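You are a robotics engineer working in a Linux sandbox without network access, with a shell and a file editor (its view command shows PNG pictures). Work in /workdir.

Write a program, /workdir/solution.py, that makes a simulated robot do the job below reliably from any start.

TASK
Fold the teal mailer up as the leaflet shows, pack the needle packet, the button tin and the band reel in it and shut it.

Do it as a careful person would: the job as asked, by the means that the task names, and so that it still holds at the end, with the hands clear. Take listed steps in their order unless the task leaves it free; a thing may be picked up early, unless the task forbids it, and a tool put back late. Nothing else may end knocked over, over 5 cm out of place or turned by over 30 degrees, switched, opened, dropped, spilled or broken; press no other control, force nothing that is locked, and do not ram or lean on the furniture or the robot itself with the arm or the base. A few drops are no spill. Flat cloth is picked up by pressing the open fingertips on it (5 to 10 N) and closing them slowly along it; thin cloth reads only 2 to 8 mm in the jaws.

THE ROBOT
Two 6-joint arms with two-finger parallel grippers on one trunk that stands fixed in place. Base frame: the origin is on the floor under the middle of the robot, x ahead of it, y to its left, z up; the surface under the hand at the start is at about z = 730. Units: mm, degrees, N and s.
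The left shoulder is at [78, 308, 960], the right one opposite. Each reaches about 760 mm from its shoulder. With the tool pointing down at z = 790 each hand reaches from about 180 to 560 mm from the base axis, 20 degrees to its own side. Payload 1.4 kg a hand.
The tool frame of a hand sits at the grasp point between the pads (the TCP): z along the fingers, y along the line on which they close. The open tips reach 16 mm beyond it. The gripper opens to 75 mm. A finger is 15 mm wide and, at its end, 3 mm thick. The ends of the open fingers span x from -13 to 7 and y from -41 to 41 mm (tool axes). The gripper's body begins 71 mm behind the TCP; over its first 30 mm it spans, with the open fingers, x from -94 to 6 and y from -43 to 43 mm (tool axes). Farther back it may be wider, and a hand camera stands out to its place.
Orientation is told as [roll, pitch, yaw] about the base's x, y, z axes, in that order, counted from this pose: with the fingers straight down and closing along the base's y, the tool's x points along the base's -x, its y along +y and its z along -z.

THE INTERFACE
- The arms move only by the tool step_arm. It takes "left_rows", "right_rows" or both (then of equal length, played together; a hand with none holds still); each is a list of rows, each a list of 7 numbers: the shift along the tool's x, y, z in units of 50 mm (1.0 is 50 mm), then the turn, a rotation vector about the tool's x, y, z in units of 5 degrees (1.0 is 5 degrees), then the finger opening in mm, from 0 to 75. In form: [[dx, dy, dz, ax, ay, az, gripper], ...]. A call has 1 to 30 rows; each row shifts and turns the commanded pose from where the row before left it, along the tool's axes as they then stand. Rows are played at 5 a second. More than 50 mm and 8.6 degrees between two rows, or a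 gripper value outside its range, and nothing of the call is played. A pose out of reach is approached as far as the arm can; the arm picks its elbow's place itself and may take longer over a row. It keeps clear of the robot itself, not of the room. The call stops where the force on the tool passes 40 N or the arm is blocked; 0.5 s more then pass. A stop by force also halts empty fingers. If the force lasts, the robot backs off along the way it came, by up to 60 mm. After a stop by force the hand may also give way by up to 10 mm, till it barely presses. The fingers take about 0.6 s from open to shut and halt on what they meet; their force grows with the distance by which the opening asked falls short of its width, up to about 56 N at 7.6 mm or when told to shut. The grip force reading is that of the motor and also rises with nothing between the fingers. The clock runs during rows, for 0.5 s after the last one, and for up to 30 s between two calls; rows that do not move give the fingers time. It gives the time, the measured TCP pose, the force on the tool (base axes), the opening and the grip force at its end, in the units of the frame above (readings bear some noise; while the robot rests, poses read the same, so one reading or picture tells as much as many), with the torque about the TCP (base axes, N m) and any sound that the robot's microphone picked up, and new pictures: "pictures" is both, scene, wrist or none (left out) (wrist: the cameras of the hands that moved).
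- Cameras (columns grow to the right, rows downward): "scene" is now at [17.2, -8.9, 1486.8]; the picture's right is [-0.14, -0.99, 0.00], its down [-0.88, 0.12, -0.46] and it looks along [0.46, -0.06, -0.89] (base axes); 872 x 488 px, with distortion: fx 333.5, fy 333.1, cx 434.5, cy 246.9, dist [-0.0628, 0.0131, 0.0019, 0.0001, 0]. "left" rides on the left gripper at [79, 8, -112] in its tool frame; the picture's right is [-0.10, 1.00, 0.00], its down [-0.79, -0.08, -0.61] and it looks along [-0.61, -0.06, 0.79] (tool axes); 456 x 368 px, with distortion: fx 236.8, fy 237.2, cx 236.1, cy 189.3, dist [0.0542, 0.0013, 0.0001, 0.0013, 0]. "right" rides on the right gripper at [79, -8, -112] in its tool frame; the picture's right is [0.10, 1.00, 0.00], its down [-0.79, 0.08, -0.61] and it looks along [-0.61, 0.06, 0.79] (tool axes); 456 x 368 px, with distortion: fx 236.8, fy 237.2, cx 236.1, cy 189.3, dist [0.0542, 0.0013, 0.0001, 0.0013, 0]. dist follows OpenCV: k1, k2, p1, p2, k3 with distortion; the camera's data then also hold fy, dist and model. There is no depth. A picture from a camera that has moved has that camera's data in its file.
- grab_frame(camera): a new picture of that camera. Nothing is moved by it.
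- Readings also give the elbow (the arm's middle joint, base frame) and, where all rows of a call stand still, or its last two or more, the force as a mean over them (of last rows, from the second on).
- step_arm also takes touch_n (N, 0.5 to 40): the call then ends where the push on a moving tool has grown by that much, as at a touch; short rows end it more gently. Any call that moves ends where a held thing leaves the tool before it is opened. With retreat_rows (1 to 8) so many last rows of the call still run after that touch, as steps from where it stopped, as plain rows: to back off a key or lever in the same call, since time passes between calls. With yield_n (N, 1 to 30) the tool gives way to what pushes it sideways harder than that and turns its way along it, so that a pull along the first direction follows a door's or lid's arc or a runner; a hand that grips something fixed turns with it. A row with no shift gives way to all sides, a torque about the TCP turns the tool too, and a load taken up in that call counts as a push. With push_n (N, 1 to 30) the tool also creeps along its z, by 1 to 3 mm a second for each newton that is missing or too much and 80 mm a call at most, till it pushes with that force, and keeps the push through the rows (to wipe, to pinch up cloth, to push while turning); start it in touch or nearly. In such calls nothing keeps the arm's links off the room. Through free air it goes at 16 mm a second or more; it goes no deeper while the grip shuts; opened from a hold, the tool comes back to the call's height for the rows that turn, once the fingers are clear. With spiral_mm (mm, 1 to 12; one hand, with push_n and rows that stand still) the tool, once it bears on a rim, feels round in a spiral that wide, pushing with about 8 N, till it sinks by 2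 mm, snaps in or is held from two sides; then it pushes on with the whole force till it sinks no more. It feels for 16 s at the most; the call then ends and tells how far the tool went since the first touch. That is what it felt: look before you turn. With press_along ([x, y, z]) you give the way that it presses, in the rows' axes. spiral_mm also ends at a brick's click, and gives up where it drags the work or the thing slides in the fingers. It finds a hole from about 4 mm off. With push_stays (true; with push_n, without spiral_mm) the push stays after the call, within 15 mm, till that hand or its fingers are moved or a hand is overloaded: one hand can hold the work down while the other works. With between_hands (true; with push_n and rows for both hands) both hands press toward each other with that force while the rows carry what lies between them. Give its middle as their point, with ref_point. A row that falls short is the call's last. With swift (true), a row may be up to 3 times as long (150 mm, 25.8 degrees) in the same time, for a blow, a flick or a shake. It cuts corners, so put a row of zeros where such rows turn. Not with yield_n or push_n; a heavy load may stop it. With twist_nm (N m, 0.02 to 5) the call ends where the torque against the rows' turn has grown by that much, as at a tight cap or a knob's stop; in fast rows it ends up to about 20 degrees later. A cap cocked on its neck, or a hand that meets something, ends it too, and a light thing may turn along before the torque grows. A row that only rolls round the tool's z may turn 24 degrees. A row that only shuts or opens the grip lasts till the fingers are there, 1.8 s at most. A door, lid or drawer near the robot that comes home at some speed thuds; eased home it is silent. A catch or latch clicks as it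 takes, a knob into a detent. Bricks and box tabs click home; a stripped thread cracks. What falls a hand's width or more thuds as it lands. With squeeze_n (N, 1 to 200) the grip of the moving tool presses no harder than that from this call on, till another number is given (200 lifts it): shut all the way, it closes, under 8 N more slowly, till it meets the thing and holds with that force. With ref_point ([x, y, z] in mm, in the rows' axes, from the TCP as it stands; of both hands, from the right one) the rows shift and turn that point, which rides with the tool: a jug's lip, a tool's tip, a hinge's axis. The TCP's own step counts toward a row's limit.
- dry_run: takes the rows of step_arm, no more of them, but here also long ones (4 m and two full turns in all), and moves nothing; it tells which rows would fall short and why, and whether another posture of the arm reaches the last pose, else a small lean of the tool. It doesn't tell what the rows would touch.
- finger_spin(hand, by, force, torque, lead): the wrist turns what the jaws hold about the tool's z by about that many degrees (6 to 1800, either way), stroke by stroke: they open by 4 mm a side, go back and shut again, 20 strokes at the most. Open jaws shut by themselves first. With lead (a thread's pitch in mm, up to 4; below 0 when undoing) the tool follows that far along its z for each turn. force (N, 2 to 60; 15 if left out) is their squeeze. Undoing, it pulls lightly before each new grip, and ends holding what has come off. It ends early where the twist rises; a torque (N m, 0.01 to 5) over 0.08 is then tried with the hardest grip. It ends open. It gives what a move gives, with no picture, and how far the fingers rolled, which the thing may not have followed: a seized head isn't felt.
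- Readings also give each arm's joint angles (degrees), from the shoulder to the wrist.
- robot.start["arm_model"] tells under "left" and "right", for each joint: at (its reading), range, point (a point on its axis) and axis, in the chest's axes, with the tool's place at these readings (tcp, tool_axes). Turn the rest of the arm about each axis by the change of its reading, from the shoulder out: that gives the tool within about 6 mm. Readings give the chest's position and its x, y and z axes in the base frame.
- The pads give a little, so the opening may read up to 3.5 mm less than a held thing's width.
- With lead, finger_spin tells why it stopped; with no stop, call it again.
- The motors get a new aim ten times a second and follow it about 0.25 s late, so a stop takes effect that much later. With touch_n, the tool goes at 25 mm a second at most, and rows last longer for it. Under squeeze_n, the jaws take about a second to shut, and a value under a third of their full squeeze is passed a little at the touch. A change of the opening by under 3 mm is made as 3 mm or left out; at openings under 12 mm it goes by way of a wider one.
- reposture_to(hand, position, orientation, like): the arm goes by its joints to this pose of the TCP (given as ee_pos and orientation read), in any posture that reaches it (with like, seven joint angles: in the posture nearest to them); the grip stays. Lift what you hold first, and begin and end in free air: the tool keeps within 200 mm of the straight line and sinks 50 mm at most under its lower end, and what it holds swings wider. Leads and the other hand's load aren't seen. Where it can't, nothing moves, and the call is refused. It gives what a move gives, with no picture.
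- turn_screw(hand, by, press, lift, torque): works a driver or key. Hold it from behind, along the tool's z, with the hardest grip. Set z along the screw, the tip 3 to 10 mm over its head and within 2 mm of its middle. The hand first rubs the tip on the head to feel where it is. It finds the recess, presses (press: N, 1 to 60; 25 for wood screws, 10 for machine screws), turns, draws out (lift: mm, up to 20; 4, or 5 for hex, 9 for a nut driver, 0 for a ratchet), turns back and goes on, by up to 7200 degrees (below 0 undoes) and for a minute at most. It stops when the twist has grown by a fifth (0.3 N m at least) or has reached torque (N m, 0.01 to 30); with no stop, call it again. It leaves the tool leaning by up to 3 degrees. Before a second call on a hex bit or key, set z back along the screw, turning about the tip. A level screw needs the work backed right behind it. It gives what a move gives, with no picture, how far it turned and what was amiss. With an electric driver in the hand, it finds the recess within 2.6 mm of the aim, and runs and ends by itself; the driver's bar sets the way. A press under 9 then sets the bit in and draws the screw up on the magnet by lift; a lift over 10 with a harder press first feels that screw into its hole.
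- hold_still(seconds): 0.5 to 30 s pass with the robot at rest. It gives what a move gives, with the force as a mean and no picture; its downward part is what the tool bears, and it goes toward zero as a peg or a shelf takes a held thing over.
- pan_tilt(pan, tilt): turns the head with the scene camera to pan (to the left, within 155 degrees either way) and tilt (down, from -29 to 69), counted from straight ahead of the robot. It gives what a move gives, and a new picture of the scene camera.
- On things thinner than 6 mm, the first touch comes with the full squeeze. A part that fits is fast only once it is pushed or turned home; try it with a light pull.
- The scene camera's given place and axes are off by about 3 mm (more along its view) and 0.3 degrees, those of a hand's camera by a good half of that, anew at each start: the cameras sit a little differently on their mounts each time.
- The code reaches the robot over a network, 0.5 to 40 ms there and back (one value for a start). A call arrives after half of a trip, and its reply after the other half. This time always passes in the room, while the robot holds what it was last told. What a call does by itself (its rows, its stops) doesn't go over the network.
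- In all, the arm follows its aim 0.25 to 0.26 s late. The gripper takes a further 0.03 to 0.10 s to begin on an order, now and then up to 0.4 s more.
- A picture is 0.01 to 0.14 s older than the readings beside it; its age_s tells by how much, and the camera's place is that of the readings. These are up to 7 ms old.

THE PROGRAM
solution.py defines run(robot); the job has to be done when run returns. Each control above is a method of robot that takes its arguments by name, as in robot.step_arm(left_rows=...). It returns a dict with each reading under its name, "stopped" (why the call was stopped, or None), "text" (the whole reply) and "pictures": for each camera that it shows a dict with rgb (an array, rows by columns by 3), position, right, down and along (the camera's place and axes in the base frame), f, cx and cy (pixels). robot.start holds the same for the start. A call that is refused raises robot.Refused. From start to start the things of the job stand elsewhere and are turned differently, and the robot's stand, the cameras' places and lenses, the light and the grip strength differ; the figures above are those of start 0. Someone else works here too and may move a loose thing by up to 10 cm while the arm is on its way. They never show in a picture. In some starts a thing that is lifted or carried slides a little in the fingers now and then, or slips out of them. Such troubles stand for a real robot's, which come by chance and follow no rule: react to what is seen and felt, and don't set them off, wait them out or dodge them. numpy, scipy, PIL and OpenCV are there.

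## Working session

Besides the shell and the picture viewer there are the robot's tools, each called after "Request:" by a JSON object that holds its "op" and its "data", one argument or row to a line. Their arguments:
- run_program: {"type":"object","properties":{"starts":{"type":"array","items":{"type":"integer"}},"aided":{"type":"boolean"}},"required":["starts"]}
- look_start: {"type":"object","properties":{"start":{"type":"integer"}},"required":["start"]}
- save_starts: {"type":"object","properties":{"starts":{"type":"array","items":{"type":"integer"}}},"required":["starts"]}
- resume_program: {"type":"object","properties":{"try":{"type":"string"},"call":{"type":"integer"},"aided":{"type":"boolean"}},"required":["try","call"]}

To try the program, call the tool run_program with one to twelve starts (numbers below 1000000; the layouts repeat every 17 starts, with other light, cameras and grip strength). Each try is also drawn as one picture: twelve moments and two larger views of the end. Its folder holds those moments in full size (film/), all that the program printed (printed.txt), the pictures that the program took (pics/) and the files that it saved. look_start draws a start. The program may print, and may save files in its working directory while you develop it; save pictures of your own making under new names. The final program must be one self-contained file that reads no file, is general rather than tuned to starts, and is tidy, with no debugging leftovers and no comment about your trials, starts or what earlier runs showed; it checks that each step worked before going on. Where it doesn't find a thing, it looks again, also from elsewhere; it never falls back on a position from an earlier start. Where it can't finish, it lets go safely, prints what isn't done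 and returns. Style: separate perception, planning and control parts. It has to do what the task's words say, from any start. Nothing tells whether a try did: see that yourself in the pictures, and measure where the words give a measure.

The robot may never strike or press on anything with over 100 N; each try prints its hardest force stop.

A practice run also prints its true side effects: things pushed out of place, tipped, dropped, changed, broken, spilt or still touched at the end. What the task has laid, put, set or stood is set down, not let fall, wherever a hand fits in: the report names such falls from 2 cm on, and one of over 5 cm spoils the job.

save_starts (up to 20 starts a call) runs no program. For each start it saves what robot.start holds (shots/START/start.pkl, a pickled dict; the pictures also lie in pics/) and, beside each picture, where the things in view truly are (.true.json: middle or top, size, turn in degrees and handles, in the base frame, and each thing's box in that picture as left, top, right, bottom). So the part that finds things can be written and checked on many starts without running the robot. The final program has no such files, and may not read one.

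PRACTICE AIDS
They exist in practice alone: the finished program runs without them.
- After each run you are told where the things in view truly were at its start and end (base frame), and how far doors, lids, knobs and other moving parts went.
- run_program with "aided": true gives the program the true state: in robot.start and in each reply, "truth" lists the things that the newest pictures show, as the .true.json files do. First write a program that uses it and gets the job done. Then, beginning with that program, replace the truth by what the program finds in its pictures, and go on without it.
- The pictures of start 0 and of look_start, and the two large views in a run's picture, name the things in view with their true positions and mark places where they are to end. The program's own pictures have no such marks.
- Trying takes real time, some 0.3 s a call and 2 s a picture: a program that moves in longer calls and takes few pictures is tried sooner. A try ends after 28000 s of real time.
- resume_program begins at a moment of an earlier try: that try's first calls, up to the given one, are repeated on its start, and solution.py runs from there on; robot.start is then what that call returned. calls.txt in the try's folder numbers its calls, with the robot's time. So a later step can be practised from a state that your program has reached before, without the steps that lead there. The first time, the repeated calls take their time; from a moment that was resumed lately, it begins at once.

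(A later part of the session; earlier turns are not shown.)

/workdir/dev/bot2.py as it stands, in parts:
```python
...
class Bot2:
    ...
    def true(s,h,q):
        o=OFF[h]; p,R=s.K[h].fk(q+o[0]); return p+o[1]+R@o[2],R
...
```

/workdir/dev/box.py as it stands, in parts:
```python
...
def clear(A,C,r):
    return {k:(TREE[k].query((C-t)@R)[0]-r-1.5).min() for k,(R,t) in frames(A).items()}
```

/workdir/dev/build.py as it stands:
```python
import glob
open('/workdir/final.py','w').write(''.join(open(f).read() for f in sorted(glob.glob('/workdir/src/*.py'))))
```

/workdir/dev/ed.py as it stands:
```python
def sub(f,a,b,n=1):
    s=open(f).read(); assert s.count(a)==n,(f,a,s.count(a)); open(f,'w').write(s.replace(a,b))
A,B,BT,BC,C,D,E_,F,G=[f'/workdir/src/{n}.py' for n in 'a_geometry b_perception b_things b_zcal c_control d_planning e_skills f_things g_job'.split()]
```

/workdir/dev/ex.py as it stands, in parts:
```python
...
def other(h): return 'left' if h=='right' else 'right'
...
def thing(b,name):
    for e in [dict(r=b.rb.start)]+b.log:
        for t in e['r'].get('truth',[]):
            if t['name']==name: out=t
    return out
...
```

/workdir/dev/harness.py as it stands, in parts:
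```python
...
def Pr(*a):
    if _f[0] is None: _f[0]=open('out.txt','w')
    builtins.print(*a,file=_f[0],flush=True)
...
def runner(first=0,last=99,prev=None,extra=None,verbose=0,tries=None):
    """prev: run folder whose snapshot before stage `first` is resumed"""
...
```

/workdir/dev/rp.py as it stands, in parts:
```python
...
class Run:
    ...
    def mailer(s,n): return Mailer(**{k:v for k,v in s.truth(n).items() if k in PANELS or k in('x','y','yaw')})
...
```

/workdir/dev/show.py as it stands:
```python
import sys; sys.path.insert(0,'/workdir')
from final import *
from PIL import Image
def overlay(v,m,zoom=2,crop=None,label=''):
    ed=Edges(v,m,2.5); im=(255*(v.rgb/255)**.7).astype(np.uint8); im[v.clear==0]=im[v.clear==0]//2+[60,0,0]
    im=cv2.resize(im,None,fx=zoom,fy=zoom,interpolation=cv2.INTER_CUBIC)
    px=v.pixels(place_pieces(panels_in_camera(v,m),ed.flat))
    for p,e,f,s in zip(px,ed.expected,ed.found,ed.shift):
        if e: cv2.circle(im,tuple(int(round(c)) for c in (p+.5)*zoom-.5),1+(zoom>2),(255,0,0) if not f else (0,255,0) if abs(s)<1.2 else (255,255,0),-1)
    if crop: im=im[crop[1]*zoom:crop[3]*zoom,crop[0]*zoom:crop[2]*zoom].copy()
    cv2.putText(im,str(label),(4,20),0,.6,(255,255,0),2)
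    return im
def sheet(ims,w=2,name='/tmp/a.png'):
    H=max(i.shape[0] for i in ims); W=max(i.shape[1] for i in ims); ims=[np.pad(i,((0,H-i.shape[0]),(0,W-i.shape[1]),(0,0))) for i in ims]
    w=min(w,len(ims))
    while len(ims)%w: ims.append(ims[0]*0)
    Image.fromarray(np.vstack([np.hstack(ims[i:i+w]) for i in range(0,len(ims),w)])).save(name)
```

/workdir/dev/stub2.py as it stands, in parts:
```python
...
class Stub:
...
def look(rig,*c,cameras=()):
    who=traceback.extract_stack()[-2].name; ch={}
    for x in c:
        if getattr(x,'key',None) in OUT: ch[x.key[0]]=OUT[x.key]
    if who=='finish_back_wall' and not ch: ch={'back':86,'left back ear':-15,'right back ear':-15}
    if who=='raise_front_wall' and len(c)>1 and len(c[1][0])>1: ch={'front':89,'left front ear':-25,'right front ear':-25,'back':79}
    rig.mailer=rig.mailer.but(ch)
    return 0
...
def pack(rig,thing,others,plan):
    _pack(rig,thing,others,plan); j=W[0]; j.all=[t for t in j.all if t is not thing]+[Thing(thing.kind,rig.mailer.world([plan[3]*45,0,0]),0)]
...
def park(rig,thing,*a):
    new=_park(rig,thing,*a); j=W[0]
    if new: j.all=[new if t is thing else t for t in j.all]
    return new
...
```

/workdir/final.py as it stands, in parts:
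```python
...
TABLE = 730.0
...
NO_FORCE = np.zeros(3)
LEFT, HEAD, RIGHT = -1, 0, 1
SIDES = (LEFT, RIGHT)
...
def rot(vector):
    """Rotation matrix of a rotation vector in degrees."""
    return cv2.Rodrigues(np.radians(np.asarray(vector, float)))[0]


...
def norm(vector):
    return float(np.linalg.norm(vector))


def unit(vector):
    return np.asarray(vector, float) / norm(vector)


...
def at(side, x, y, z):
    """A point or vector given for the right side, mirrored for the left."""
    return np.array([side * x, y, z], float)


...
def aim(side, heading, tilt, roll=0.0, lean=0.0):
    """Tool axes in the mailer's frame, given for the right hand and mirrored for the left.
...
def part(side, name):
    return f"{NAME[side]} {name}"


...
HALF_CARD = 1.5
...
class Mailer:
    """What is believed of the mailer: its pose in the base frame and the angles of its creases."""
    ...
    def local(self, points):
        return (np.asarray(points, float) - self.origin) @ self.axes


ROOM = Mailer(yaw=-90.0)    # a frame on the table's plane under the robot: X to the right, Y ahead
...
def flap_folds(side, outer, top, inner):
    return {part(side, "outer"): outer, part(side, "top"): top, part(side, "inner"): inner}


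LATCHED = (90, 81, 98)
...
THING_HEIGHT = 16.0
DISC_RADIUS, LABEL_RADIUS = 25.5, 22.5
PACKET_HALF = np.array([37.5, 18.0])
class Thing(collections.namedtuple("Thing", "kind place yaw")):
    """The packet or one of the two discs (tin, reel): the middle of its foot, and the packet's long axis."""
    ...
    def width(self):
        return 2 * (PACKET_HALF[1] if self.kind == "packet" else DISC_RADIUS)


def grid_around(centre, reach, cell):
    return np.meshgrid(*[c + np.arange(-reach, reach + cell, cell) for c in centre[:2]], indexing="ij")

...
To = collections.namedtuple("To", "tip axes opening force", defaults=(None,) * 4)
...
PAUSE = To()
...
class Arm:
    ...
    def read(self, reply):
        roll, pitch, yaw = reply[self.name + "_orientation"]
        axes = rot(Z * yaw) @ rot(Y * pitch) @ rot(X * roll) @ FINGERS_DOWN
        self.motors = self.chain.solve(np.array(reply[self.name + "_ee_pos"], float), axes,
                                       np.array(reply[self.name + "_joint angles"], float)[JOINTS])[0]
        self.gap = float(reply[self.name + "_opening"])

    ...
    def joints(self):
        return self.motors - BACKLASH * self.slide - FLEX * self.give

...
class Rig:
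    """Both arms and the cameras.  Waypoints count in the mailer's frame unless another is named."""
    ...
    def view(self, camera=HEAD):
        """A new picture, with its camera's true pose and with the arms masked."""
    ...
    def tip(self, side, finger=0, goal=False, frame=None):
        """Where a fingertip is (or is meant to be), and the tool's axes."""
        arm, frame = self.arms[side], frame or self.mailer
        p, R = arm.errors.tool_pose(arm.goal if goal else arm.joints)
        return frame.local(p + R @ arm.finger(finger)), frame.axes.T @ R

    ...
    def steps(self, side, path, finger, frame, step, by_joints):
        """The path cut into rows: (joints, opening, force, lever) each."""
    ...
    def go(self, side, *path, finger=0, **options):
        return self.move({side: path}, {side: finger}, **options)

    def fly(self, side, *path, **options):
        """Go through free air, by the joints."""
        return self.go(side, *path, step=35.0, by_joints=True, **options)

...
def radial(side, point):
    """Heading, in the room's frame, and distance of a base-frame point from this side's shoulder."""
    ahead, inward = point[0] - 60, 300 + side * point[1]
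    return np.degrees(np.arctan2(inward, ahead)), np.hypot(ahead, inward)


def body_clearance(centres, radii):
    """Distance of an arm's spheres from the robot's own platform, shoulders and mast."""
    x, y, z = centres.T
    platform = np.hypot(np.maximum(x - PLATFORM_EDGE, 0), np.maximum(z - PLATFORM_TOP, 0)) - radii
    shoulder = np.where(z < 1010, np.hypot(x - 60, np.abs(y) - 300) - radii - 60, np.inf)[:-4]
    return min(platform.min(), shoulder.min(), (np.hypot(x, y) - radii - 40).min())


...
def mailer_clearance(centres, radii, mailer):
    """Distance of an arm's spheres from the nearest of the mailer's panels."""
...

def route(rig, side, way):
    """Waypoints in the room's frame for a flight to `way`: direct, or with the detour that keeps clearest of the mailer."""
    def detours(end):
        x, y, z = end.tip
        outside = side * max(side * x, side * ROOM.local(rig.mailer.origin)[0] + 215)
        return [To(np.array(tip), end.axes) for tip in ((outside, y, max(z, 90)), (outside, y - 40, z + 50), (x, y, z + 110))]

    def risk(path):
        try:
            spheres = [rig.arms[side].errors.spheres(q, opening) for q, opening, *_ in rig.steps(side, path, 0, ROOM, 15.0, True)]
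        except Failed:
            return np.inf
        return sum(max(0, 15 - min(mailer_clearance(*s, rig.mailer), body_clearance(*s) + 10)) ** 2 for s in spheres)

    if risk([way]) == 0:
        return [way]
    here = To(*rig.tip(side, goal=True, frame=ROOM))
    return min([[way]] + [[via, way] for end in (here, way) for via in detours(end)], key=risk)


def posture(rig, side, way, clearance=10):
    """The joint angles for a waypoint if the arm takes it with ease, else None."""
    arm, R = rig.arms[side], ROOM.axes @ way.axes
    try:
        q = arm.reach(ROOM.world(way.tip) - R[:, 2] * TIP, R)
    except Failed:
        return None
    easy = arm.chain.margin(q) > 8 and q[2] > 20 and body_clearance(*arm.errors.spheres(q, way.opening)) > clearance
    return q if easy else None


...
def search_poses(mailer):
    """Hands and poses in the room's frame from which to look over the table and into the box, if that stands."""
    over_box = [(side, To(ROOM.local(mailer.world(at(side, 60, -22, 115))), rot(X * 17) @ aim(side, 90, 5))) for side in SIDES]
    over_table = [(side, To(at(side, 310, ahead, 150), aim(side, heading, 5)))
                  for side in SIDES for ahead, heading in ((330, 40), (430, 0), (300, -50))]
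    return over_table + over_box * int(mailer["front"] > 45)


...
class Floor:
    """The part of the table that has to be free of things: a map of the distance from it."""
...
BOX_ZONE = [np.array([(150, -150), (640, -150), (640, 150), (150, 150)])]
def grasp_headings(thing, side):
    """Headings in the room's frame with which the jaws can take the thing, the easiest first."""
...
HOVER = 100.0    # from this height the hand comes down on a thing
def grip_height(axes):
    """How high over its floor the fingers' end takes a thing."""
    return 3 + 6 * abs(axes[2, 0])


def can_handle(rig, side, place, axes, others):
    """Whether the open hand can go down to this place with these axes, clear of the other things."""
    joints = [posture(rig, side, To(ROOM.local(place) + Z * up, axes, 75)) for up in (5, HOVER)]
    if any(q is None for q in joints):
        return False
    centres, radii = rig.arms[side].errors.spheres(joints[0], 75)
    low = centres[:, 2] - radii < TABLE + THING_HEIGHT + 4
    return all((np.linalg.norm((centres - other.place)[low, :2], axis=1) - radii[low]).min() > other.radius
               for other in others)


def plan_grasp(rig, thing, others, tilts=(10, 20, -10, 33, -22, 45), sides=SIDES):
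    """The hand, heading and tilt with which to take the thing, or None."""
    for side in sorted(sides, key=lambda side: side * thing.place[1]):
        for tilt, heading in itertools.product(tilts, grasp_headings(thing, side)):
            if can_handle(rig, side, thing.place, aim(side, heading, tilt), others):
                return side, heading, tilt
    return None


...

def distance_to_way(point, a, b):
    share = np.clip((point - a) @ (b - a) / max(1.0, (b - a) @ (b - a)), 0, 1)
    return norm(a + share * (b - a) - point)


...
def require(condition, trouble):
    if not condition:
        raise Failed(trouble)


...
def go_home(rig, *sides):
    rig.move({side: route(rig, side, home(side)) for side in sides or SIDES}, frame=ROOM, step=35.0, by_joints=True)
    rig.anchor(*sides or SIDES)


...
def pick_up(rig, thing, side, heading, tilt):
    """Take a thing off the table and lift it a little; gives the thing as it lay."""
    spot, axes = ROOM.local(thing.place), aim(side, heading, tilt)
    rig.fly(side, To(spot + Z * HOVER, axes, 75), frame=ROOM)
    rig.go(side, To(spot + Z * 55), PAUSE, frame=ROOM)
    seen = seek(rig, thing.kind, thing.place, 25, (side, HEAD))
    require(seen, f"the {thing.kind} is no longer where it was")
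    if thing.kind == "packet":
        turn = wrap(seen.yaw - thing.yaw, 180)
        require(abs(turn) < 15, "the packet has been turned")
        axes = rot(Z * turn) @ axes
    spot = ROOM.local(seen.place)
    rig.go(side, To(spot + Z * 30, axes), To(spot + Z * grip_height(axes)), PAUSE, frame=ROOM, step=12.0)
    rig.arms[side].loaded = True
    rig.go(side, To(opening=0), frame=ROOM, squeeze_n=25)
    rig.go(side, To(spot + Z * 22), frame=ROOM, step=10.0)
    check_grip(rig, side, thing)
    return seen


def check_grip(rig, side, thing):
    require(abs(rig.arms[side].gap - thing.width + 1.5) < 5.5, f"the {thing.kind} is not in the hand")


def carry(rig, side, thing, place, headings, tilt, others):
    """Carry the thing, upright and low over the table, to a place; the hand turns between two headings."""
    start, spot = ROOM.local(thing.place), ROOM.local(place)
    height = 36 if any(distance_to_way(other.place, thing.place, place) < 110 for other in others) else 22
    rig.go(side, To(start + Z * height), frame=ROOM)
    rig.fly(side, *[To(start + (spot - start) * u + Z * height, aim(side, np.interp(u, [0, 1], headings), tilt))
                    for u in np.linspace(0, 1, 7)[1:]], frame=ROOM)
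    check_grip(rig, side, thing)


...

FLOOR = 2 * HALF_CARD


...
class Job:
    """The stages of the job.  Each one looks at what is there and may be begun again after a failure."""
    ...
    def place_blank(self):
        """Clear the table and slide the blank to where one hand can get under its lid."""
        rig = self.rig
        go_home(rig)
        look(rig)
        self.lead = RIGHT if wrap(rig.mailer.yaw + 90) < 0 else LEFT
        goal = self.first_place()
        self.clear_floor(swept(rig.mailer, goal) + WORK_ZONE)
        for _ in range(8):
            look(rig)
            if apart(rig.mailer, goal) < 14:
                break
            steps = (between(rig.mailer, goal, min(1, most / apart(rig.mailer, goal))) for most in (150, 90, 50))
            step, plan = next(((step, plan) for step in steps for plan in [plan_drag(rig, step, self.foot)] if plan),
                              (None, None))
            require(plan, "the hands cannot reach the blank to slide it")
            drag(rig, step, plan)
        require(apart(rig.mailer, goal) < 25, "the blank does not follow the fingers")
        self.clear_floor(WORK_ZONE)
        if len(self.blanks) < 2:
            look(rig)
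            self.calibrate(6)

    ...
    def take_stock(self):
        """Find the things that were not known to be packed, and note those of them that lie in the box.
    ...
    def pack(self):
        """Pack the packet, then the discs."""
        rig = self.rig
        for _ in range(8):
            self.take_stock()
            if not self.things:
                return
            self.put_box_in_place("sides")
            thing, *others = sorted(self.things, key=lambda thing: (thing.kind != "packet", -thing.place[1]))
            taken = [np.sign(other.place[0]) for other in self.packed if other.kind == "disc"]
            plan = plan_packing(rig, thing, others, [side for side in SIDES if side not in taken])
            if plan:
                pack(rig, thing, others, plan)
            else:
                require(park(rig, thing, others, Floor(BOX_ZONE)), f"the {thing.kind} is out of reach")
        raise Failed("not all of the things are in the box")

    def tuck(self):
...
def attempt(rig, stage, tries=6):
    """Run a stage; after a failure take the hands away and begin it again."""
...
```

```bash
cd /workdir/dev && python3 - <<'E'
from ed import *
sub(D,'''def route(rig, side, way):''','''def risk(rig, side, path):
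    """How much a flight along these waypoints (room's frame) comes too near the mailer or the robot's body."""
    try:
        spheres = [rig.arms[side].errors.spheres(q, opening) for q, opening, *_ in rig.steps(side, path, 0, ROOM, 15.0, True)]
    except Failed:
        return np.inf
    return sum(max(0, 15 - min(mailer_clearance(*s, rig.mailer), body_clearance(*s) + 10)) ** 2 for s in spheres)


def route(rig, side, way):''')
s=open(D).read(); a=s.index("    def risk(path):"); b=s.index("def posture(")
s=s[:a]+'''    if risk(rig, side, [way]) == 0:
        return [way]
    here = To(*rig.tip(side, goal=True, frame=ROOM))
    return min([[way]] + [[via, way] for end in (here, way) for via in detours(end)], key=functools.partial(risk, rig, side))


'''+s[b:]
a=s.index("def distance_to_way(")
s=s[:a]+'''def plan_carry(rig, side, places, headings, tilt, others):
    """Waypoints in the room's frame from one place to another, low over the table: straight, or bent round the box."""
    (start, end), shares = ROOM.local(places), np.linspace(0, 1, 7)

    def path(corner):
        track = [(1 - u) ** 2 * start + 2 * u * (1 - u) * corner + u ** 2 * end for u in shares]
        crowded = any(norm(ROOM.local(other.place) - spot) < 115 for other in others for spot in track)
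        return [To(spot + Z * (36 if crowded else 22), aim(side, np.interp(u, [0, 1], headings), tilt))
                for spot, u in zip(track, shares)]

    corners = [(start + end) / 2] + [at(side, max(side * start[0], 290), end[1] - short, 0) for short in (0, 50)]
    return min(map(path, corners), key=functools.partial(risk, rig, side))
'''
open(D,'w').write(s)
sub(D,'''def can_handle(rig, side, place, axes, others):
    """Whether the open hand can go down to this place with these axes, clear of the other things."""
''','''def can_handle(rig, side, place, axes, others, margin=-np.inf):
    """Whether the open hand can go down to this place, clear of the other things and by this margin of the box."""
''')
sub(D,'''    centres, radii = rig.arms[side].errors.spheres(joints[0], 75)
    low =''','''    (centres, radii), above = (rig.arms[side].errors.spheres(q, 75) for q in joints)
    if rig.mailer["back"] > 45 and min(mailer_clearance(centres, radii, rig.mailer), mailer_clearance(*above, rig.mailer)) < margin:
        return False
    low =''')
sub(D,'''        for tilt, heading in itertools.product(tilts, grasp_headings(thing, side)):
            if can_handle(rig, side, thing.place, aim(side, heading, tilt), others):''','''        for margin, tilt, heading in itertools.product((10, -5), tilts, grasp_headings(thing, side)):
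            if can_handle(rig, side, thing.place, aim(side, heading, tilt), others, margin):''')
sub(D,"others, margin=-np.inf):","others, margin=10):")
s=open(F).read(); a=s.index("    start, spot = ROOM.local(thing.place), ROOM.local(place)"); b=s.index("    check_grip(rig, side, thing)\n\n\ndef set_down")
s=s[:a]+'''    first, *path = plan_carry(rig, side, (thing.place, place), headings, tilt, others)
    rig.go(side, To(first.tip), frame=ROOM)
    rig.fly(side, *path, frame=ROOM)
'''+s[b:]
open(F,'w').write(s)
sub(F,"rig.fly(side, To(spot + Z * HOVER, axes, 75), frame=ROOM)","rig.fly(side, *route(rig, side, To(spot + Z * HOVER, axes, 75)), frame=ROOM)")
E
cd .. && python3 dev/build.py && cat > /tmp/t.py <<'E'
import sys,time; sys.path.insert(0,'/workdir/dev')
from stub2 import *
import stub2
folds={'back':91,'front':90,**flap_folds(1,*LATCHED),**flap_folds(-1,*LATCHED),**{part(h,w+' ear'):90 for h in SIDES for w in('front','back')}}
rng=np.random.default_rng(1); s=Stub(pickle.load(open(f'/workdir/shots/11/start.pkl','rb')))
pl2=Rig.play; G={}
def play(s_,plan,*a):
    w=traceback.extract_stack(); k=next((f.name for f in w[::-1] if f.name in('pick_up','carry','go_home','set_down')),None)
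    if k:
        for h,rows in plan.items():
            G[k]=min([G.get(k,99)]+[mailer_clearance(*s_.arms[h].errors.spheres(q,max(o,45)),s_.mailer) for q,o,*_ in rows])
    return pl2(s_,plan,*a)
Rig.play=play
for i in range(60):
    job=Job(Rig(s)); s.rig=rig=job.rig; job.foot=700; W[:]=[job,False,10,11]; rig.mailer=Mailer(x=390,y=0,yaw=-90,**folds); go_home(rig); G.clear()
    p=np.array([rng.uniform(300,630),rng.choice([-1,1])*rng.uniform(165,340),730]); t=Thing(['packet','disc'][i%2],p,rng.uniform(0,180))
    job.all=[t]; job.things=[t]
    try: job.pack(); ok=''
    except Failed as e: ok=str(e)
    if ok or min(G.values())<6: print(t.kind,p[:2],round(t.yaw),{k:round(v) for k,v in G.items()},ok)
E
python3 /tmp/t.py; python3 dev/rp.py 087_start242 108 111 | cut -c1-150; python3 dev/rp.py 087_start254 147 150 | cut -c1-150
```

```text
packet [469. 190.] 171 {'go_home': 72, 'pick_up': 5, 'carry': 15} 
packet [435. 170.] 136 {'go_home': 72, 'pick_up': -6, 'carry': -6} 
packet [ 603. -258.] 83 {'go_home': 99} the packet is out of reach
disc [390. 166.] 116 {'go_home': 65, 'pick_up': -2, 'carry': -2} 
packet [359. 166.] 47 {'go_home': 72, 'pick_up': 5, 'carry': 20} 
packet [413. 199.] 179 {'go_home': 72, 'pick_up': 4, 'carry': 17} 
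packet [ 622. -286.] 94 {'go_home': 99} the packet is out of reach
packet [423. 187.] 40 {'go_home': 72, 'pick_up': -1, 'carry': 9} 
108 look:1306  right
109 work_under_edge:1417 r [ 88.7 230.4  -0.8] e[ 2.2 -3.5 -0.7] F[0.4 0.  1.7] o75
110 work_under_edge:1417 
111 get_clear:2263 l [-7.3  3.4  7.1] e[-0. -0. -0.] F[0.  0.  0.1] o70 | r [ 41.6 226.7   8.1] e[0.1 0.  0. ] F[-0. -0. -0.] o75
147 look:1306  left
148 work_under_edge:1417 l [-89.  232.1  -0.8] e[-2.4 -1.8 -0.8] F[-0.3 -0.   1.2] o75
149 work_under_edge:1417 
150 get_clear:2263 l [-40.2 226.4   7.9] e[0. 0. 0.] F[0. 0. 0.] o75 | r [9.7 4.4 6.4] e[ 1.6  0.2 -0.6] F[-0.3 -0.   0.5] o70
```

```bash
cd /workdir && cat > /tmp/t.py <<'E'
import pickle,glob,numpy as np,collections,sys
M=collections.defaultdict(list)
for f in sorted(glob.glob('/workdir/runs/08[67]_*/log.pkl')+glob.glob('/workdir/runs/079_*/log.pkl')):
    L=pickle.load(open(f,'rb'))['log']; W={}
    for e in L:
        if e['call']=='step_arm' and e['where']:
            w=[x.split(':')[0] for x in e['where'].split()]; k=' '.join(w[-2:])
            for h in('left','right'):
                F=np.array(e['r'][h+'_wrist_force']); n=np.linalg.norm(F)
                if n>W.get(k,(0,))[0]: W[k]=(n,F,e['n'],h)
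    for k,v in W.items(): M[k].append(v[0])
    k='start_back_wall press_down'; e=next(e for e in L if e['n']==W[k][2]); print(f.split('/')[-2],W[k][1:],[(x[0].round(1),x[2].round(1)) for x in e.get('info',{}).values()])
for k,v in M.items():
    if max(v)>24: print(k,np.sort(v).round().astype(int)[-12:])
E
python3 /tmp/t.py | sed 's/array//g' | cut -c1-150
```

```text
079_start204 (([-0.2,  1.2, 23.6]), 107, 'left') [(([-9.7,  1.7,  6.3]), ([ -0. ,   0.2, -19.9]))]
079_start205 (([-3.4, -4. , 26.4]), 153, 'right') [(([14.1,  7.8, 10. ]), ([ -1.3,   0.6, -22.6]))]
079_start206 (([ 0.5, -2.2, 24.9]), 105, 'right') [(([12.1,  4. ,  9. ]), ([ -0.5,   0.2, -20.6]))]
079_start207 (([ 1.1,  0.8, 22.8]), 108, 'right') [(([8.4, 2.9, 5.6]), ([  0. ,   0.3, -20.2]))]
079_start209 (([-0.1,  1.1, 21.5]), 122, 'right') [(([7.5, 1.7, 4. ]), ([  0.4,   0.1, -19.9]))]
079_start211 (([-4.2,  3.3, 24.5]), 111, 'left') [(([-9.7,  4.1,  7.8]), ([  0.2,   0.3, -20.1]))]
079_start213 (([-0.7, -2.2, 24.7]), 110, 'right') [(([10.9,  5.3, 10.1]), ([ -0.6,   0.5, -21.4]))]
079_start218 (([-2.8,  2.1, 24.7]), 125, 'left') [(([-9.1,  3.8,  7.7]), ([ -0. ,   0.3, -19.7]))]
079_start219 (([-1.2, -0.4, 24.3]), 136, 'right') [(([9.6, 3.8, 7. ]), ([ -0.1,   0.3, -20.1]))]
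086_start226 (([ 0. ,  1.3, 21.7]), 117, 'right') [(([ 6.9, -0.2,  4.1]), ([  0.9,  -0.2, -19. ]))]
086_start227 (([ 0.5, -1.8, 21.7]), 119, 'left') [(([-7.5,  2.2,  5.5]), ([ -0.3,   0.2, -19.8]))]
086_start231 (([-1.1,  1. , 23.7]), 159, 'left') [(([-10.1,   4.7,   6. ]), ([  0.1,   0.2, -20.2]))]
087_start242 (([-0.8,  0.6, 24. ]), 105, 'left') [(([-10.2,   2.9,   5.7]), ([  0.3,   0.3, -21.1]))]
087_start244 (([-0.9, -0.8, 23.5]), 109, 'left') [(([-9. ,  2.2,  5.3]), ([ -0.1,   0.2, -20. ]))]
087_start246 (([-1.5, -1.4, 25.8]), 122, 'right') [(([11.4,  3.1,  6.5]), ([ -0.6,   0.4, -21. ]))]
087_start248 (([ 0.6,  0.2, 23.2]), 153, 'left') [(([-10.6,   4.2,   6.6]), ([  0.1,   0.1, -19.8]))]
087_start249 (([-1.9,  0.1, 23.7]), 107, 'right') [(([8.5, 2.5, 6.2]), ([  0.3,   0.1, -19.3]))]
087_start250 (([ 0.3,  0.5, 23.2]), 104, 'left') [(([-6.4,  1.5,  5.7]), ([ -0.6,   0.2, -19.4]))]
087_start251 (([ 1. ,  0.7, 21.7]), 109, 'right') [(([8.6, 2.2, 5.8]), ([ -0.1,   0.4, -20.5]))]
087_start254 (([-1.7, -3.4, 24.6]), 161, 'right') [(([10.6,  3.6,  6.7]), ([ -0.2,   0.2, -20.3]))]
start_back_wall press_down [24 24 24 24 24 25 25 25 25 25 26 27]
start_back_wall work_under_edge [24 24 24 24 25 25 26 26 26 26 26 27]
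start_back_wall swing_lid [24 24 24 25 25 25 25 25 25 25 26 27]
finish_back_wall press_down [23 23 23 23 23 24 24 24 24 24 24 25]
finish_back_wall swing_lid [23 23 23 23 23 23 23 24 24 24 24 25]
back_wall finish_back_wall [23 24 24 24 24 24 24 25 25 25 25 25]
finish_back_wall sweep [23 23 24 24 24 24 24 25 25 25 25 25]
finish_back_wall press_wall_over [26 26 26 26 26 26 27 27 27 27 27 28]
front_wall raise_front_wall [25 25 25 25 26 26 27 27 27 27 27 29]
raise_front_wall sweep [26 26 26 26 27 27 27 27 28 28 28 29]
raise_front_wall press_down [25 25 25 26 26 26 26 27 27 28 28 28]
raise_front_wall press_wall_over [25 26 26 26 27 27 27 27 28 28 30 30]
roll_flap latch_flap [12 12 12 12 13 13 18 20 21 22 24 24]
```

```bash
cd /workdir && python3 - <<'E'
import pickle,numpy as np
for run,a,b in(('087_start242',105,111),('087_start254',144,150),('079_start219',0,0)):
    L=pickle.load(open(f'runs/{run}/log.pkl','rb'))['log']
    if not a: n=next(e['n'] for e in L if '40 N' in str(e['r'].get('stopped'))); a,b=n-2,n+1
    for e in L:
        r=e['r']
        if a<=e['n']<=b and 'left_wrist_force' in r: print(e['n'],e['where'].split()[-1],r['time'],r['left_ee_pos'],r['left_wrist_force'],r['right_ee_pos'],r['right_wrist_force'],str(r.get('stopped'))[:32],r.get('heard',''))
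E
```

```text
105 press_down:1348 232.9 [336.6, 1.8, 746.9] [-0.8, 0.6, 24.0] [480.5, -214.8, 847.8] [-2.2, -0.4, 0.4] None 
106 work_under_edge:1409 234.4 [336.6, 1.9, 746.9] [-0.8, -0.9, 22.9] [508.7, -160.8, 795.5] [-0.9, 0.2, -1.0] None 
109 work_under_edge:1417 236.3 [336.5, 1.8, 746.9] [0.4, -0.3, 23.1] [509.3, -158.6, 754.2] [-4.0, -1.1, 1.7] None 
110 work_under_edge:1417 237.7 [339.7, -4.2, 753.2] [-1.4, -1.5, 1.0] [515.4, -151.2, 755.5] [0.0, -0.5, 0.2] stopped in row 5 (left hand): th 
111 get_clear:2263 239.4 [339.7, -4.2, 753.2] [-0.7, 0.4, 1.6] [515.4, -151.3, 755.5] [-0.4, -0.2, 0.6] None 
144 press_down:1348 302.0 [476.5, 214.6, 844.2] [-1.5, 0.6, 0.2] [349.4, -16.9, 747.4] [-2.2, -2.1, 23.4] None 
145 work_under_edge:1409 303.5 [507.2, 162.0, 792.2] [-5.9, 1.2, 0.7] [349.3, -16.8, 747.5] [-1.2, -1.4, 23.0] None 
148 work_under_edge:1417 305.5 [506.2, 161.2, 751.5] [1.9, 0.0, 3.9] [349.4, -16.8, 747.4] [-1.5, -2.0, 22.7] None 
149 work_under_edge:1417 307.1 [512.0, 152.0, 752.5] [-0.4, 0.3, -0.4] [351.8, -12.2, 751.7] [0.7, 0.5, 0.8] stopped in row 5 (right hand): t 
150 get_clear:2263 308.8 [512.0, 152.0, 752.5] [-0.8, 1.4, 0.1] [352.7, -13.3, 751.2] [-0.5, -0.4, 0.6] None 
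122 work_under_edge:1374 254.7 [512.2, 168.7, 753.1] [2.0, -0.1, 3.0] [353.7, -11.9, 747.7] [-0.2, 0.9, 22.9] None 
123 work_under_edge:1374 256.3 [517.3, 159.1, 753.4] [-7.7, 4.1, 1.0] [353.6, -12.0, 747.7] [-0.2, -0.4, 23.3] None 
124 work_under_edge:1374 258.1 [516.2, 162.4, 756.7] [0.0, 0.5, 0.7] [355.1, -6.1, 752.1] [0.4, -0.1, 2.6] stopped in row 5 (right hand): t 
125 withdraw:2179 258.8 [516.6, 162.0, 756.9] [-0.7, -0.2, -0.4] [355.2, -6.1, 752.1] [0.7, -0.2, 2.3] None 
```

```bash
cd /workdir && cat > /tmp/t.py <<'E'
import sys,time; sys.path.insert(0,'/workdir/dev')
from stub2 import *
s=Stub(pickle.load(open(f'/workdir/shots/11/start.pkl','rb'))); job=Job(Rig(s)); s.rig=rig=job.rig
print('     '+' '.join(f'{y:5d}' for y in range(-180,-600,-60)))
for x in (160,200,240,280,540,570,600,630,660,690,720):
    print(x,' ',' '.join(f"{sum(plan_grasp(rig,Thing('packet',np.array([x,y,730.]),a),[],sides=(RIGHT,)) is not None for a in range(0,180,20))}/9"+(' d' if plan_grasp(rig,Thing('disc',np.array([x,y,730.]),0),[],sides=(RIGHT,)) else ' -') for y in range(-180,-600,-60)))
E
python3 /tmp/t.py; python3 - <<'E'
import json,glob,pickle,sys,numpy as np
sys.path.insert(0,'/workdir/dev'); import harness
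for st in range(17):
    T=json.load(open(glob.glob(f'/workdir/shots/{st}/**/*scene.true.json',recursive=True)[0])); T=T if isinstance(T,list) else T['things']; T={t['name']:t for t in T}
    print(st,*[(n[0],*[round(c) for c in T[n]['centre'][:2]],round(T[n]['yaw'])%180) for n in('needle packet',) if n in T],end=' ')
print()
# moves by the other worker
for f in sorted(glob.glob('/workdir/cache/*.pkl')):
    last={}
    for name,n,w,cam,v,t in pickle.load(open(f,'rb')):
        for k,p in t.items():
            if k in last and w.startswith('seek') and 20<np.linalg.norm(p[0]-last[k][0])<130: print(name,n,k[-4:],last[k][0][:2],'->',p[0][:2],round(np.linalg.norm(p[0]-last[k][0])),'turn',round(p[1]-last[k][1]))
            last[k]=p
E
```

```text
      -180  -240  -300  -360  -420  -480  -540
160   0/9 - 0/9 - 0/9 - 0/9 - 0/9 - 0/9 - 0/9 -
200   3/9 d 3/9 d 3/9 d 3/9 d 3/9 d 3/9 d 3/9 d
240   9/9 d 9/9 d 9/9 d 9/9 d 9/9 d 9/9 d 8/9 d
280   9/9 d 9/9 d 9/9 d 9/9 d 9/9 d 9/9 d 9/9 d
540   9/9 d 9/9 d 9/9 d 9/9 d 9/9 d 9/9 d 8/9 d
570   8/9 d 9/9 d 9/9 d 9/9 d 8/9 d 7/9 d 7/9 d
600   8/9 d 8/9 d 7/9 d 8/9 d 8/9 d 7/9 d 6/9 d
630   6/9 d 7/9 d 7/9 d 7/9 d 6/9 d 6/9 d 5/9 d
660   6/9 d 6/9 d 5/9 d 6/9 d 6/9 d 5/9 d 3/9 d
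690   4/9 d 4/9 d 5/9 d 4/9 d 4/9 d 3/9 d 1/9 d
720   2/9 d 3/9 d 3/9 d 3/9 d 2/9 d 0/9 - 0/9 -
0 ('n', 279, -385, 75) 1 ('n', 430, -194, 24) 2 ('n', 525, -409, 55) 3 ('n', 554, -309, 90) 4 ('n', 533, -307, 104) 5 ('n', 602, -167, 145) 6 ('n', 560, -476, 9) 7 ('n', 411, -442, 107) 8 ('n', 429, -424, 140) 9 ('n', 507, -400, 28) 10 ('n', 458, -315, 7) 11 ('n', 610, -362, 107) 12 ('n', 230, -369, 148) 13 ('n', 558, -371, 164) 14 ('n', 395, -305, 113) 15 ('n', 361, -102, 97) 16 ('n', 546, -286, 44) 
067_start1 111 reel [ 370. -304.] -> [ 314. -318.] 58 turn -2
067_start1 122  tin [486. 353.] -> [542. 354.] 56 turn 0
067_start14 60 reel [ 483. -226.] -> [ 557. -315.] 116 turn -11
076_start95 62 reel [ 359. -248.] -> [ 315. -318.] 83 turn -13
077_start131 441 reel [ 386. -450.] -> [ 476. -446.] 90 turn 0
077_start168 62 reel [ 380. -220.] -> [ 315. -320.] 119 turn -18
077_start76 60 reel [ 437. -317.] -> [ 537. -363.] 110 turn -5
077_start95 64 reel [ 359. -248.] -> [ 317. -318.] 82 turn -14
079_start205 64 reel [ 370. -304.] -> [ 315. -317.] 57 turn -3
079_start205 75  tin [486. 353.] -> [541. 354.] 55 turn 0
079_start206 52  tin [419. 280.] -> [475. 282.] 56 turn -3
079_start209 63  tin [417. 273.] -> [315. 319.] 112 turn 8
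079_start213 416 cket [ 507. -400.] -> [ 573. -426.] 71 turn -5
079_start218 64 reel [ 483. -226.] -> [ 552. -316.] 113 turn -11
079_start218 421 cket [ 323. -302.] -> [ 370. -267.] 59 turn 0
079_start219 61 reel [ 380. -220.] -> [ 316. -317.] 116 turn -18
079_start219 460 cket [ 555. -315.] -> [ 630. -294.] 78 turn 0
084_start226 97  tin [450. 355.] -> [543. 360.] 93 turn -1
084_start231 83 reel [ 363. -247.] -> [ 313. -319.] 88 turn -13
085_start226 63  tin [417. 273.] -> [316. 318.] 111 turn 7
085_start231 113 reel [ 359. -248.] -> [ 315. -320.] 84 turn -14
086_start226 63  tin [417. 273.] -> [316. 318.] 111 turn 7
086_start231 64 reel [ 359. -248.] -> [ 314. -319.] 84 turn -14
087_start246 60 reel [ 437. -317.] -> [ 542. -367.] 116 turn -5
087_start248 63 reel [ 359. -248.] -> [ 313. -319.] 85 turn -14
```

```bash
cd /workdir/dev && python3 - <<'E'
from ed import *
sub(D,'''def plan_carry(''','''def plan_slide(rig, thing, others):
    """The hand and axes with which a fingertip can slide a thing nearer that the jaws cannot take, and where to; or None."""
    side = RIGHT if thing.place[1] < 0 else LEFT
    way = np.array([430, -side * 330, TABLE]) - thing.place
    places = thing.place, thing.place + unit(way) * min(80, norm(way))
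    for tilt, turn in itertools.product((20, 35, 50, 60, 0, -20), (0, 40, -40, 80)):
        axes = aim(side, radial(side, thing.place)[0] + turn, tilt)
        if all(can_handle(rig, side, place + Z * THING_HEIGHT, axes, others) for place in places):
            return side, axes, places[1]
    return None


def plan_carry(''')
sub(F,'''FLOOR = 2 * HALF_CARD
''','''def slide_nearer(rig, thing, others):
    """Press a fingertip on a thing and slide it to where the jaws can take it."""
    plan = plan_slide(rig, thing, others)
    require(plan, f"the {thing.kind} is out of reach")
    side, axes, place = plan
    start, end = ROOM.local([thing.place, place]) + Z * THING_HEIGHT
    rig.fly(side, *route(rig, side, To(start + Z * 60, axes, 0)), frame=ROOM)
    rig.go(side, To(start + Z * 8), To(start), To(force=-Z * 4), frame=ROOM, step=12.0)
    rig.go(side, To(force=unit(end - start) * 2 - Z * 4), To(end), To(force=NO_FORCE), To(end + Z * 60), frame=ROOM)


FLOOR = 2 * HALF_CARD
''')
sub(G,'''            else:
                require(park(rig, thing, others, Floor(BOX_ZONE)), f"the {thing.kind} is out of reach")
''','''            elif not park(rig, thing, others, Floor(BOX_ZONE)):
                slide_nearer(rig, thing, others)
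''')
sub(G,'''        for _ in range(8):
            self.take_stock()''','''        for _ in range(10):
            self.take_stock()''')
E
cd .. && python3 dev/build.py && cat > /tmp/t.py <<'E'
import sys,time; sys.path.insert(0,'/workdir/dev')
from stub2 import *
s=Stub(pickle.load(open(f'/workdir/shots/11/start.pkl','rb'))); job=Job(Rig(s)); s.rig=rig=job.rig
for x in (160,180,200,630,660,690,720,740):
    print(x,' ',' '.join('y' if plan_slide(rig,Thing('disc',np.array([x,y,730.]),0),[]) else '-' for y in range(-180,-600,-60)))
E
python3 /tmp/t.py; grep "==" runs/087_start249/out.txt | tail -2
cat > solution.py <<'E'
import sys; sys.path.insert(0,'/workdir/dev')
from harness import *
def extra(job,tap):
    rig=job.rig
    for side,way in F.search_poses(rig.mailer)[-2:]:
        rig.fly(side,*F.route(rig,side,way),F.PAUSE,frame=F.ROOM); rig.view(side); F.go_home(rig,side); F.look(rig)
    job.take_stock()
    for t in list(job.things):
        if t.place[0]>500:
            Pr('slide',t,F.plan_slide(rig,t,[])[2]); F.slide_nearer(rig,t,[]); job.take_stock(); Pr([x.place for x in job.things])
    F.attempt(rig,job.pack)
run=runner(10,9,prev='087_start249',extra=extra)
E
```

```text
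160   - - - - - - -
180   - - - - - - -
200   y y y y y y y
630   y y y y y y y
660   y y y y y y y
690   y y y y y y y
720   y y y y y y y
740   y y y y y y y
== 10 pack the needle packet, the button tin and the band reel from #413 t=779
    snap(i); Pr(f'== {i} {name} from #{tap.n} t={tap.t:.0f}'); F.attempt(job.rig,stage,*([tries] if tries else [])); snap(i+1)
```

Request:
{"op": "resume_program", "data": {
  "try": "087_start249",
  "call": 413,
  "aided": true
}}

```text
start 249: the program ran to its end; ended at 807 s after 14 calls; force stops 1, the hardest at 40 N; side effects: none; picture: runs/088_start249/film.png
truly, at the start (base frame, mm): teal mailer middle [388.0, -179.0, 731.0], turned -81.0 degrees; needle packet middle [610.0, -362.0, 738.0], turned -73.0 degrees; teal mailer inside top [392.0, -178.0, 733.0], turned -81.0 degrees; button tin middle [549.0, 304.0, 738.0], turned 123.0 degrees; band reel middle [348.0, -476.0, 738.0], turned 163.0 degrees; teal mailer right inner wall middle [418.0, -370.0, 731.0], turned to 0.0 degrees (shut 90.0, open 0.0); teal mailer left front ear middle [287.0, -79.0, 731.0], turned to -0.0 degrees (shut 90.0, open 0.0); teal mailer left inner wall middle [357.0, 13.0, 731.0], turned to 0.0 degrees (shut 90.0, open 0.0); teal mailer right wall top middle [413.0, -337.0, 731.0], turned to 0.0 degrees (shut 90.0, open 0.0); teal mailer left wall top middle [363.0, -21.0, 731.0], turned to 0.0 degrees (shut 90.0, open 0.0); teal mailer left outer wall middle [368.0, -55.0, 731.0], turned to -0.0 degrees (shut 90.0, open 0.0); teal mailer right front ear middle [322.0, -304.0, 731.0], turned to -0.0 degrees (shut 90.0, open 0.0); teal mailer right outer wall middle [407.0, -302.0, 731.0], turned to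 -0.0 degrees (shut 90.0, open 0.0); teal mailer right back ear middle [488.0, -278.0, 731.0], turned to 0.0 degrees (shut 90.0, open 0.0); teal mailer left back ear middle [453.0, -53.0, 731.0], turned to 0.0 degrees (shut 90.0, open 0.0); teal mailer front wall middle [303.0, -192.0, 731.0], turned to 0.0 degrees (shut 90.0, open 0.0)
truly, at the end (base frame, mm): teal mailer middle [383.0, 1.0, 731.0], turned -91.0 degrees; needle packet middle [570.0, -357.0, 738.0], turned -73.0 degrees; teal mailer inside top [387.0, 1.0, 733.0], turned -91.0 degrees; button tin middle [549.0, 304.0, 738.0], turned 123.0 degrees; band reel middle [348.0, -476.0, 738.0], turned 163.0 degrees; frame riser middle [365.0, 466.0, 737.0], turned 90.0 degrees; wing nut middle [435.0, 466.0, 739.0], turned 16.0 degrees; frame riser middle [365.0, 524.0, 737.0], turned 90.0 degrees; teal mailer right lid wing middle [435.0, -105.0, 847.0], turned to 0.1 degrees (shut 90.0, open 0.0); teal mailer right back ear middle [412.0, -89.0, 761.0], turned to 89.5 degrees (shut 90.0, open 0.0); wing nut middle [435.0, 524.0, 739.0], turned 4.0 degrees; teal mailer right outer wall middle [382.0, -92.0, 763.0], turned to 89.6 degrees (shut 90.0, open 0.0); teal mailer right wall top middle [383.0, -89.0, 795.0], turned to 82.0 degrees (shut 90.0, open 0.0); teal mailer right inner wall middle [383.0, -85.0, 764.0], turned to 97.3 degrees (shut 90.0, open 0.0); frame riser middle [365.0, 582.0, 737.0], turned 90.0 degrees; teal mailer right front ear middle [352.0, -89.0, 762.0], turned to 89.5 degrees (shut 90.0, open 0.0)
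truly, parts that move: teal mailer right inner wall turns from 90 (shut) to 0 (open) degrees: 0 at the start, 0 to 101.9 on the way, 97.3 at the end; teal mailer left front ear turns from 90 (shut) to 0 (open) degrees: -0 at the start, -30.3 to 146.7 on the way, 89.5 at the end; teal mailer left inner wall turns from 90 (shut) to 0 (open) degrees: 0 at the start, 0 to 102.3 on the way, 97.4 at the end; teal mailer right wall top turns from 90 (shut) to 0 (open) degrees: 0 at the start, -0.7 to 98.1 on the way, 82 at the end; teal mailer left wall top turns from 90 (shut) to 0 (open) degrees: 0 at the start, -0.8 to 98.5 on the way, 81.9 at the end; teal mailer left outer wall turns from 90 (shut) to 0 (open) degrees: -0 at the start, -3.6 to 90.4 on the way, 89.6 at the end; teal mailer right front ear turns from 90 (shut) to 0 (open) degrees: -0 at the start, -30.3 to 146.9 on the way, 89.5 at the end; teal mailer right outer wall turns from 90 (shut) to 0 (open) degrees: -0 at the start, -0 to 90.4 on the way, 89.6 at the end
```

```bash
cd /workdir && cut -c1-200 runs/088_start249/out.txt; python3 dev/rp.py 088_start249 414 430 | cut -c1-150; python3 - <<'E'
import pickle
L=pickle.load(open('/workdir/runs/088_start249/log.pkl','rb'))['log']
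for e in L[-3:]: r=e['r']; print(e['n'],r.get('right_ee_pos'),r.get('right_orientation'),r.get('right_wrist_force'),r.get('right_joint angles'))
E
```

```text
#417 extra (386,1,-91) d(3,0,0) 
#421 extra (386,1,-91) d(3,0,0) 
#423 take_stock (386,1,-91) d(3,0,0) things packet[360. 230.   8.] tin[-305.  158.    8.] reel[478. -30.   8.] 
slide Thing(kind='packet', place=array([ 610.8, -361. ,  730. ]), yaw=np.float64(106.99789093455308)) [ 532.  -347.5  730. ]
#427 STOP stopped in row 8 (right hand): the force on the tool passed its limit at 40 N (the readings are from after the stop); the commanded pose is now the measured one slide_nearer:2036
#427 NOTE stopped in row 8 (right hand) the force on the tool passed its limit at 40 N (the readings are from after the stop); the commanded pose is now the measured one
options)
           ~~~~~~~~~^^^^^^^^^^^^^^^^^^^^^^
  File "/workdir/final.py", line 1011, in play
    return self.after_stop(reply["stopped"], plan, options, first, tries)
           ~~~~~~~~~~~~~~~^^^^^^^^^^^^^^^^^^^^^^^^^^^^^^^^^^^^^^^^^^^^^^^
  File "/workdir/final.py", line 1032, in after_stop
    raise Failed(reason)
final.Failed: stopped in row 8 (right hand): the force on the tool passed its limit at 40 N (the readings are from after the stop); the commanded pose is now the measured one

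414  l [-60.1 -23.2 113. ] e[-0.1 -1.2 -1.9] F[-0.1 -0.3  0.5] o75
415   left
416 go_home:1397 l [-398.   -49.5  227.5] e[ 0.5 -0.2 -2.5] F[ 0.  -0.2  1.6] o75
417 look:1372  scene
418  r [ 60.6 -25.4 113.3] e[ 0.2 -1.5 -1.7] F[ 0.2 -0.4  1.3] o75
419   right
420 go_home:1397 r [401.6 -40.5 227.8] e[-0.2 -0.8 -2.2] F[-0.1 -0.1  1.6] o75
421 look:1372  scene
422 go_home:1397 l [-398.   -52.2  228. ] e[ 0.   0.2 -2. ] F[ 0.1 -0.2  1.4] o75 | r [401.8 -40.3 227.8] e[-0.1 -0.8 -2.2] F[-0.1 -0.1  1.6] o75
423 look:1372  scene
424 find_things:2163  scene
425 slide_nearer:2034 r [359.6 229.9  75.9] e[ 1.  -0.6 -0.1] F[-0.1 -0.3  0.7] o0
426 slide_nearer:2035 r [359.4 230.4  17.6] e[ 0.7 -0.1  1.6] F[-0.1 -0.4 -3.3] o0
427 slide_nearer:2036 
425 [605.1, -365.6, 823.0] [0.3, -21.2, -3.5] [-8.1, 1.4, -1.1] [-7.1, 61.5, 0.0, 47.5, 49.8, 88.4, -3.3]
426 [604.2, -365.6, 762.9] [0.3, -21.1, -3.5] [-0.8, 0.5, 5.5] [-7.1, 65.3, 0.0, 53.9, 39.8, 88.4, -3.3]
427 [516.6, -353.4, 749.7] [0.1, -17.9, -3.5] [-1.1, 0.6, 0.6] [-6.8, 48.9, 0.0, 89.1, 24.2, 88.9, -3.1]
```

```bash
cd /workdir/dev && python3 - <<'E'
from ed import *
s=open(D).read(); a=s.index("def plan_slide("); b=s.index("def plan_carry(")
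s=s[:a]+'''def plan_pull(rig, thing, others):
    """The hand, its axes and its way, with which to rake in a thing that lies too far off for the jaws; or None."""
    side = RIGHT if thing.place[1] < 0 else LEFT
    heading, _ = radial(side, thing.place)
    outward = rot(Z * side * heading) @ X
    for tilt in (10, 20, 35, 50):
        behind = thing.place + outward * (thing.extent(outward) + 16 + THING_HEIGHT * np.tan(np.radians(tilt)))
        places, axes = (behind, behind - outward * 100), aim(side, heading, tilt)
        if all(can_handle(rig, side, place, axes, others) for place in places):
            return side, axes, places
    return None


'''+s[b:]
open(D,'w').write(s)
s=open(F).read(); a=s.index("def slide_nearer("); b=s.index("FLOOR = 2")
s=s[:a]+'''def pull_nearer(rig, thing, others):
    """Put the half-open fingers down behind a thing and rake it in."""
    plan = plan_pull(rig, thing, others)
    require(plan, f"the {thing.kind} is out of reach")
    side, axes, places = plan
    start, end = ROOM.local(places) + Z * (grip_height(axes) + 2)
    rig.fly(side, *route(rig, side, To(start + Z * 70, axes, 30)), frame=ROOM)
    rig.go(side, To(start + Z * 25), To(start), PAUSE, To(end), To(end + (start - end) * 0.1), To(end + Z * 70),
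           frame=ROOM, step=12.0)


'''+s[b:]
open(F,'w').write(s)
sub(G,"slide_nearer(","pull_nearer(")
sub(BT,'''        return 2 * (PACKET_HALF[1] if self.kind == "packet" else DISC_RADIUS)
''','''        return 2 * (PACKET_HALF[1] if self.kind == "packet" else DISC_RADIUS)

    def extent(self, direction):
        return np.abs(direction @ rot(Z * self.yaw))[:2] @ PACKET_HALF if self.kind == "packet" else DISC_RADIUS
''')
E
cd .. && python3 dev/build.py && cat > /tmp/t.py <<'E'
import sys,time; sys.path.insert(0,'/workdir/dev')
from stub2 import *
s=Stub(pickle.load(open(f'/workdir/shots/11/start.pkl','rb'))); job=Job(Rig(s)); s.rig=rig=job.rig
for x in (600,630,660,690,710):
    print(x,' ',' '.join('y' if plan_pull(rig,Thing('packet',np.array([x,y,730.]),100),[]) else '-' for y in range(-180,-600,-60)))
for x in(190,200,210,220): print(x,[a for a in range(0,180,10) if plan_grasp(rig,Thing('packet',np.array([x,-370,730.]),a),[])])
E
python3 /tmp/t.py
sed -i 's/F.plan_slide(rig,t,\[\])\[2\]); F.slide_nearer/F.plan_pull(rig,t,[])[2]); F.pull_nearer/; s/search_poses(rig.mailer)\[-2:\]/search_poses(rig.mailer)[:0]/' solution.py
```

```text
600   y y y y y y y
630   y y y y y y y
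660   y y y y y y -
690   y y y y - - -
710   - - - - - - -
190 [0]
200 [0, 10, 20, 160, 170]
210 [0, 10, 20, 30, 150, 160, 170]
220 [0, 10, 20, 30, 40, 50, 130, 140, 150, 160, 170]
```

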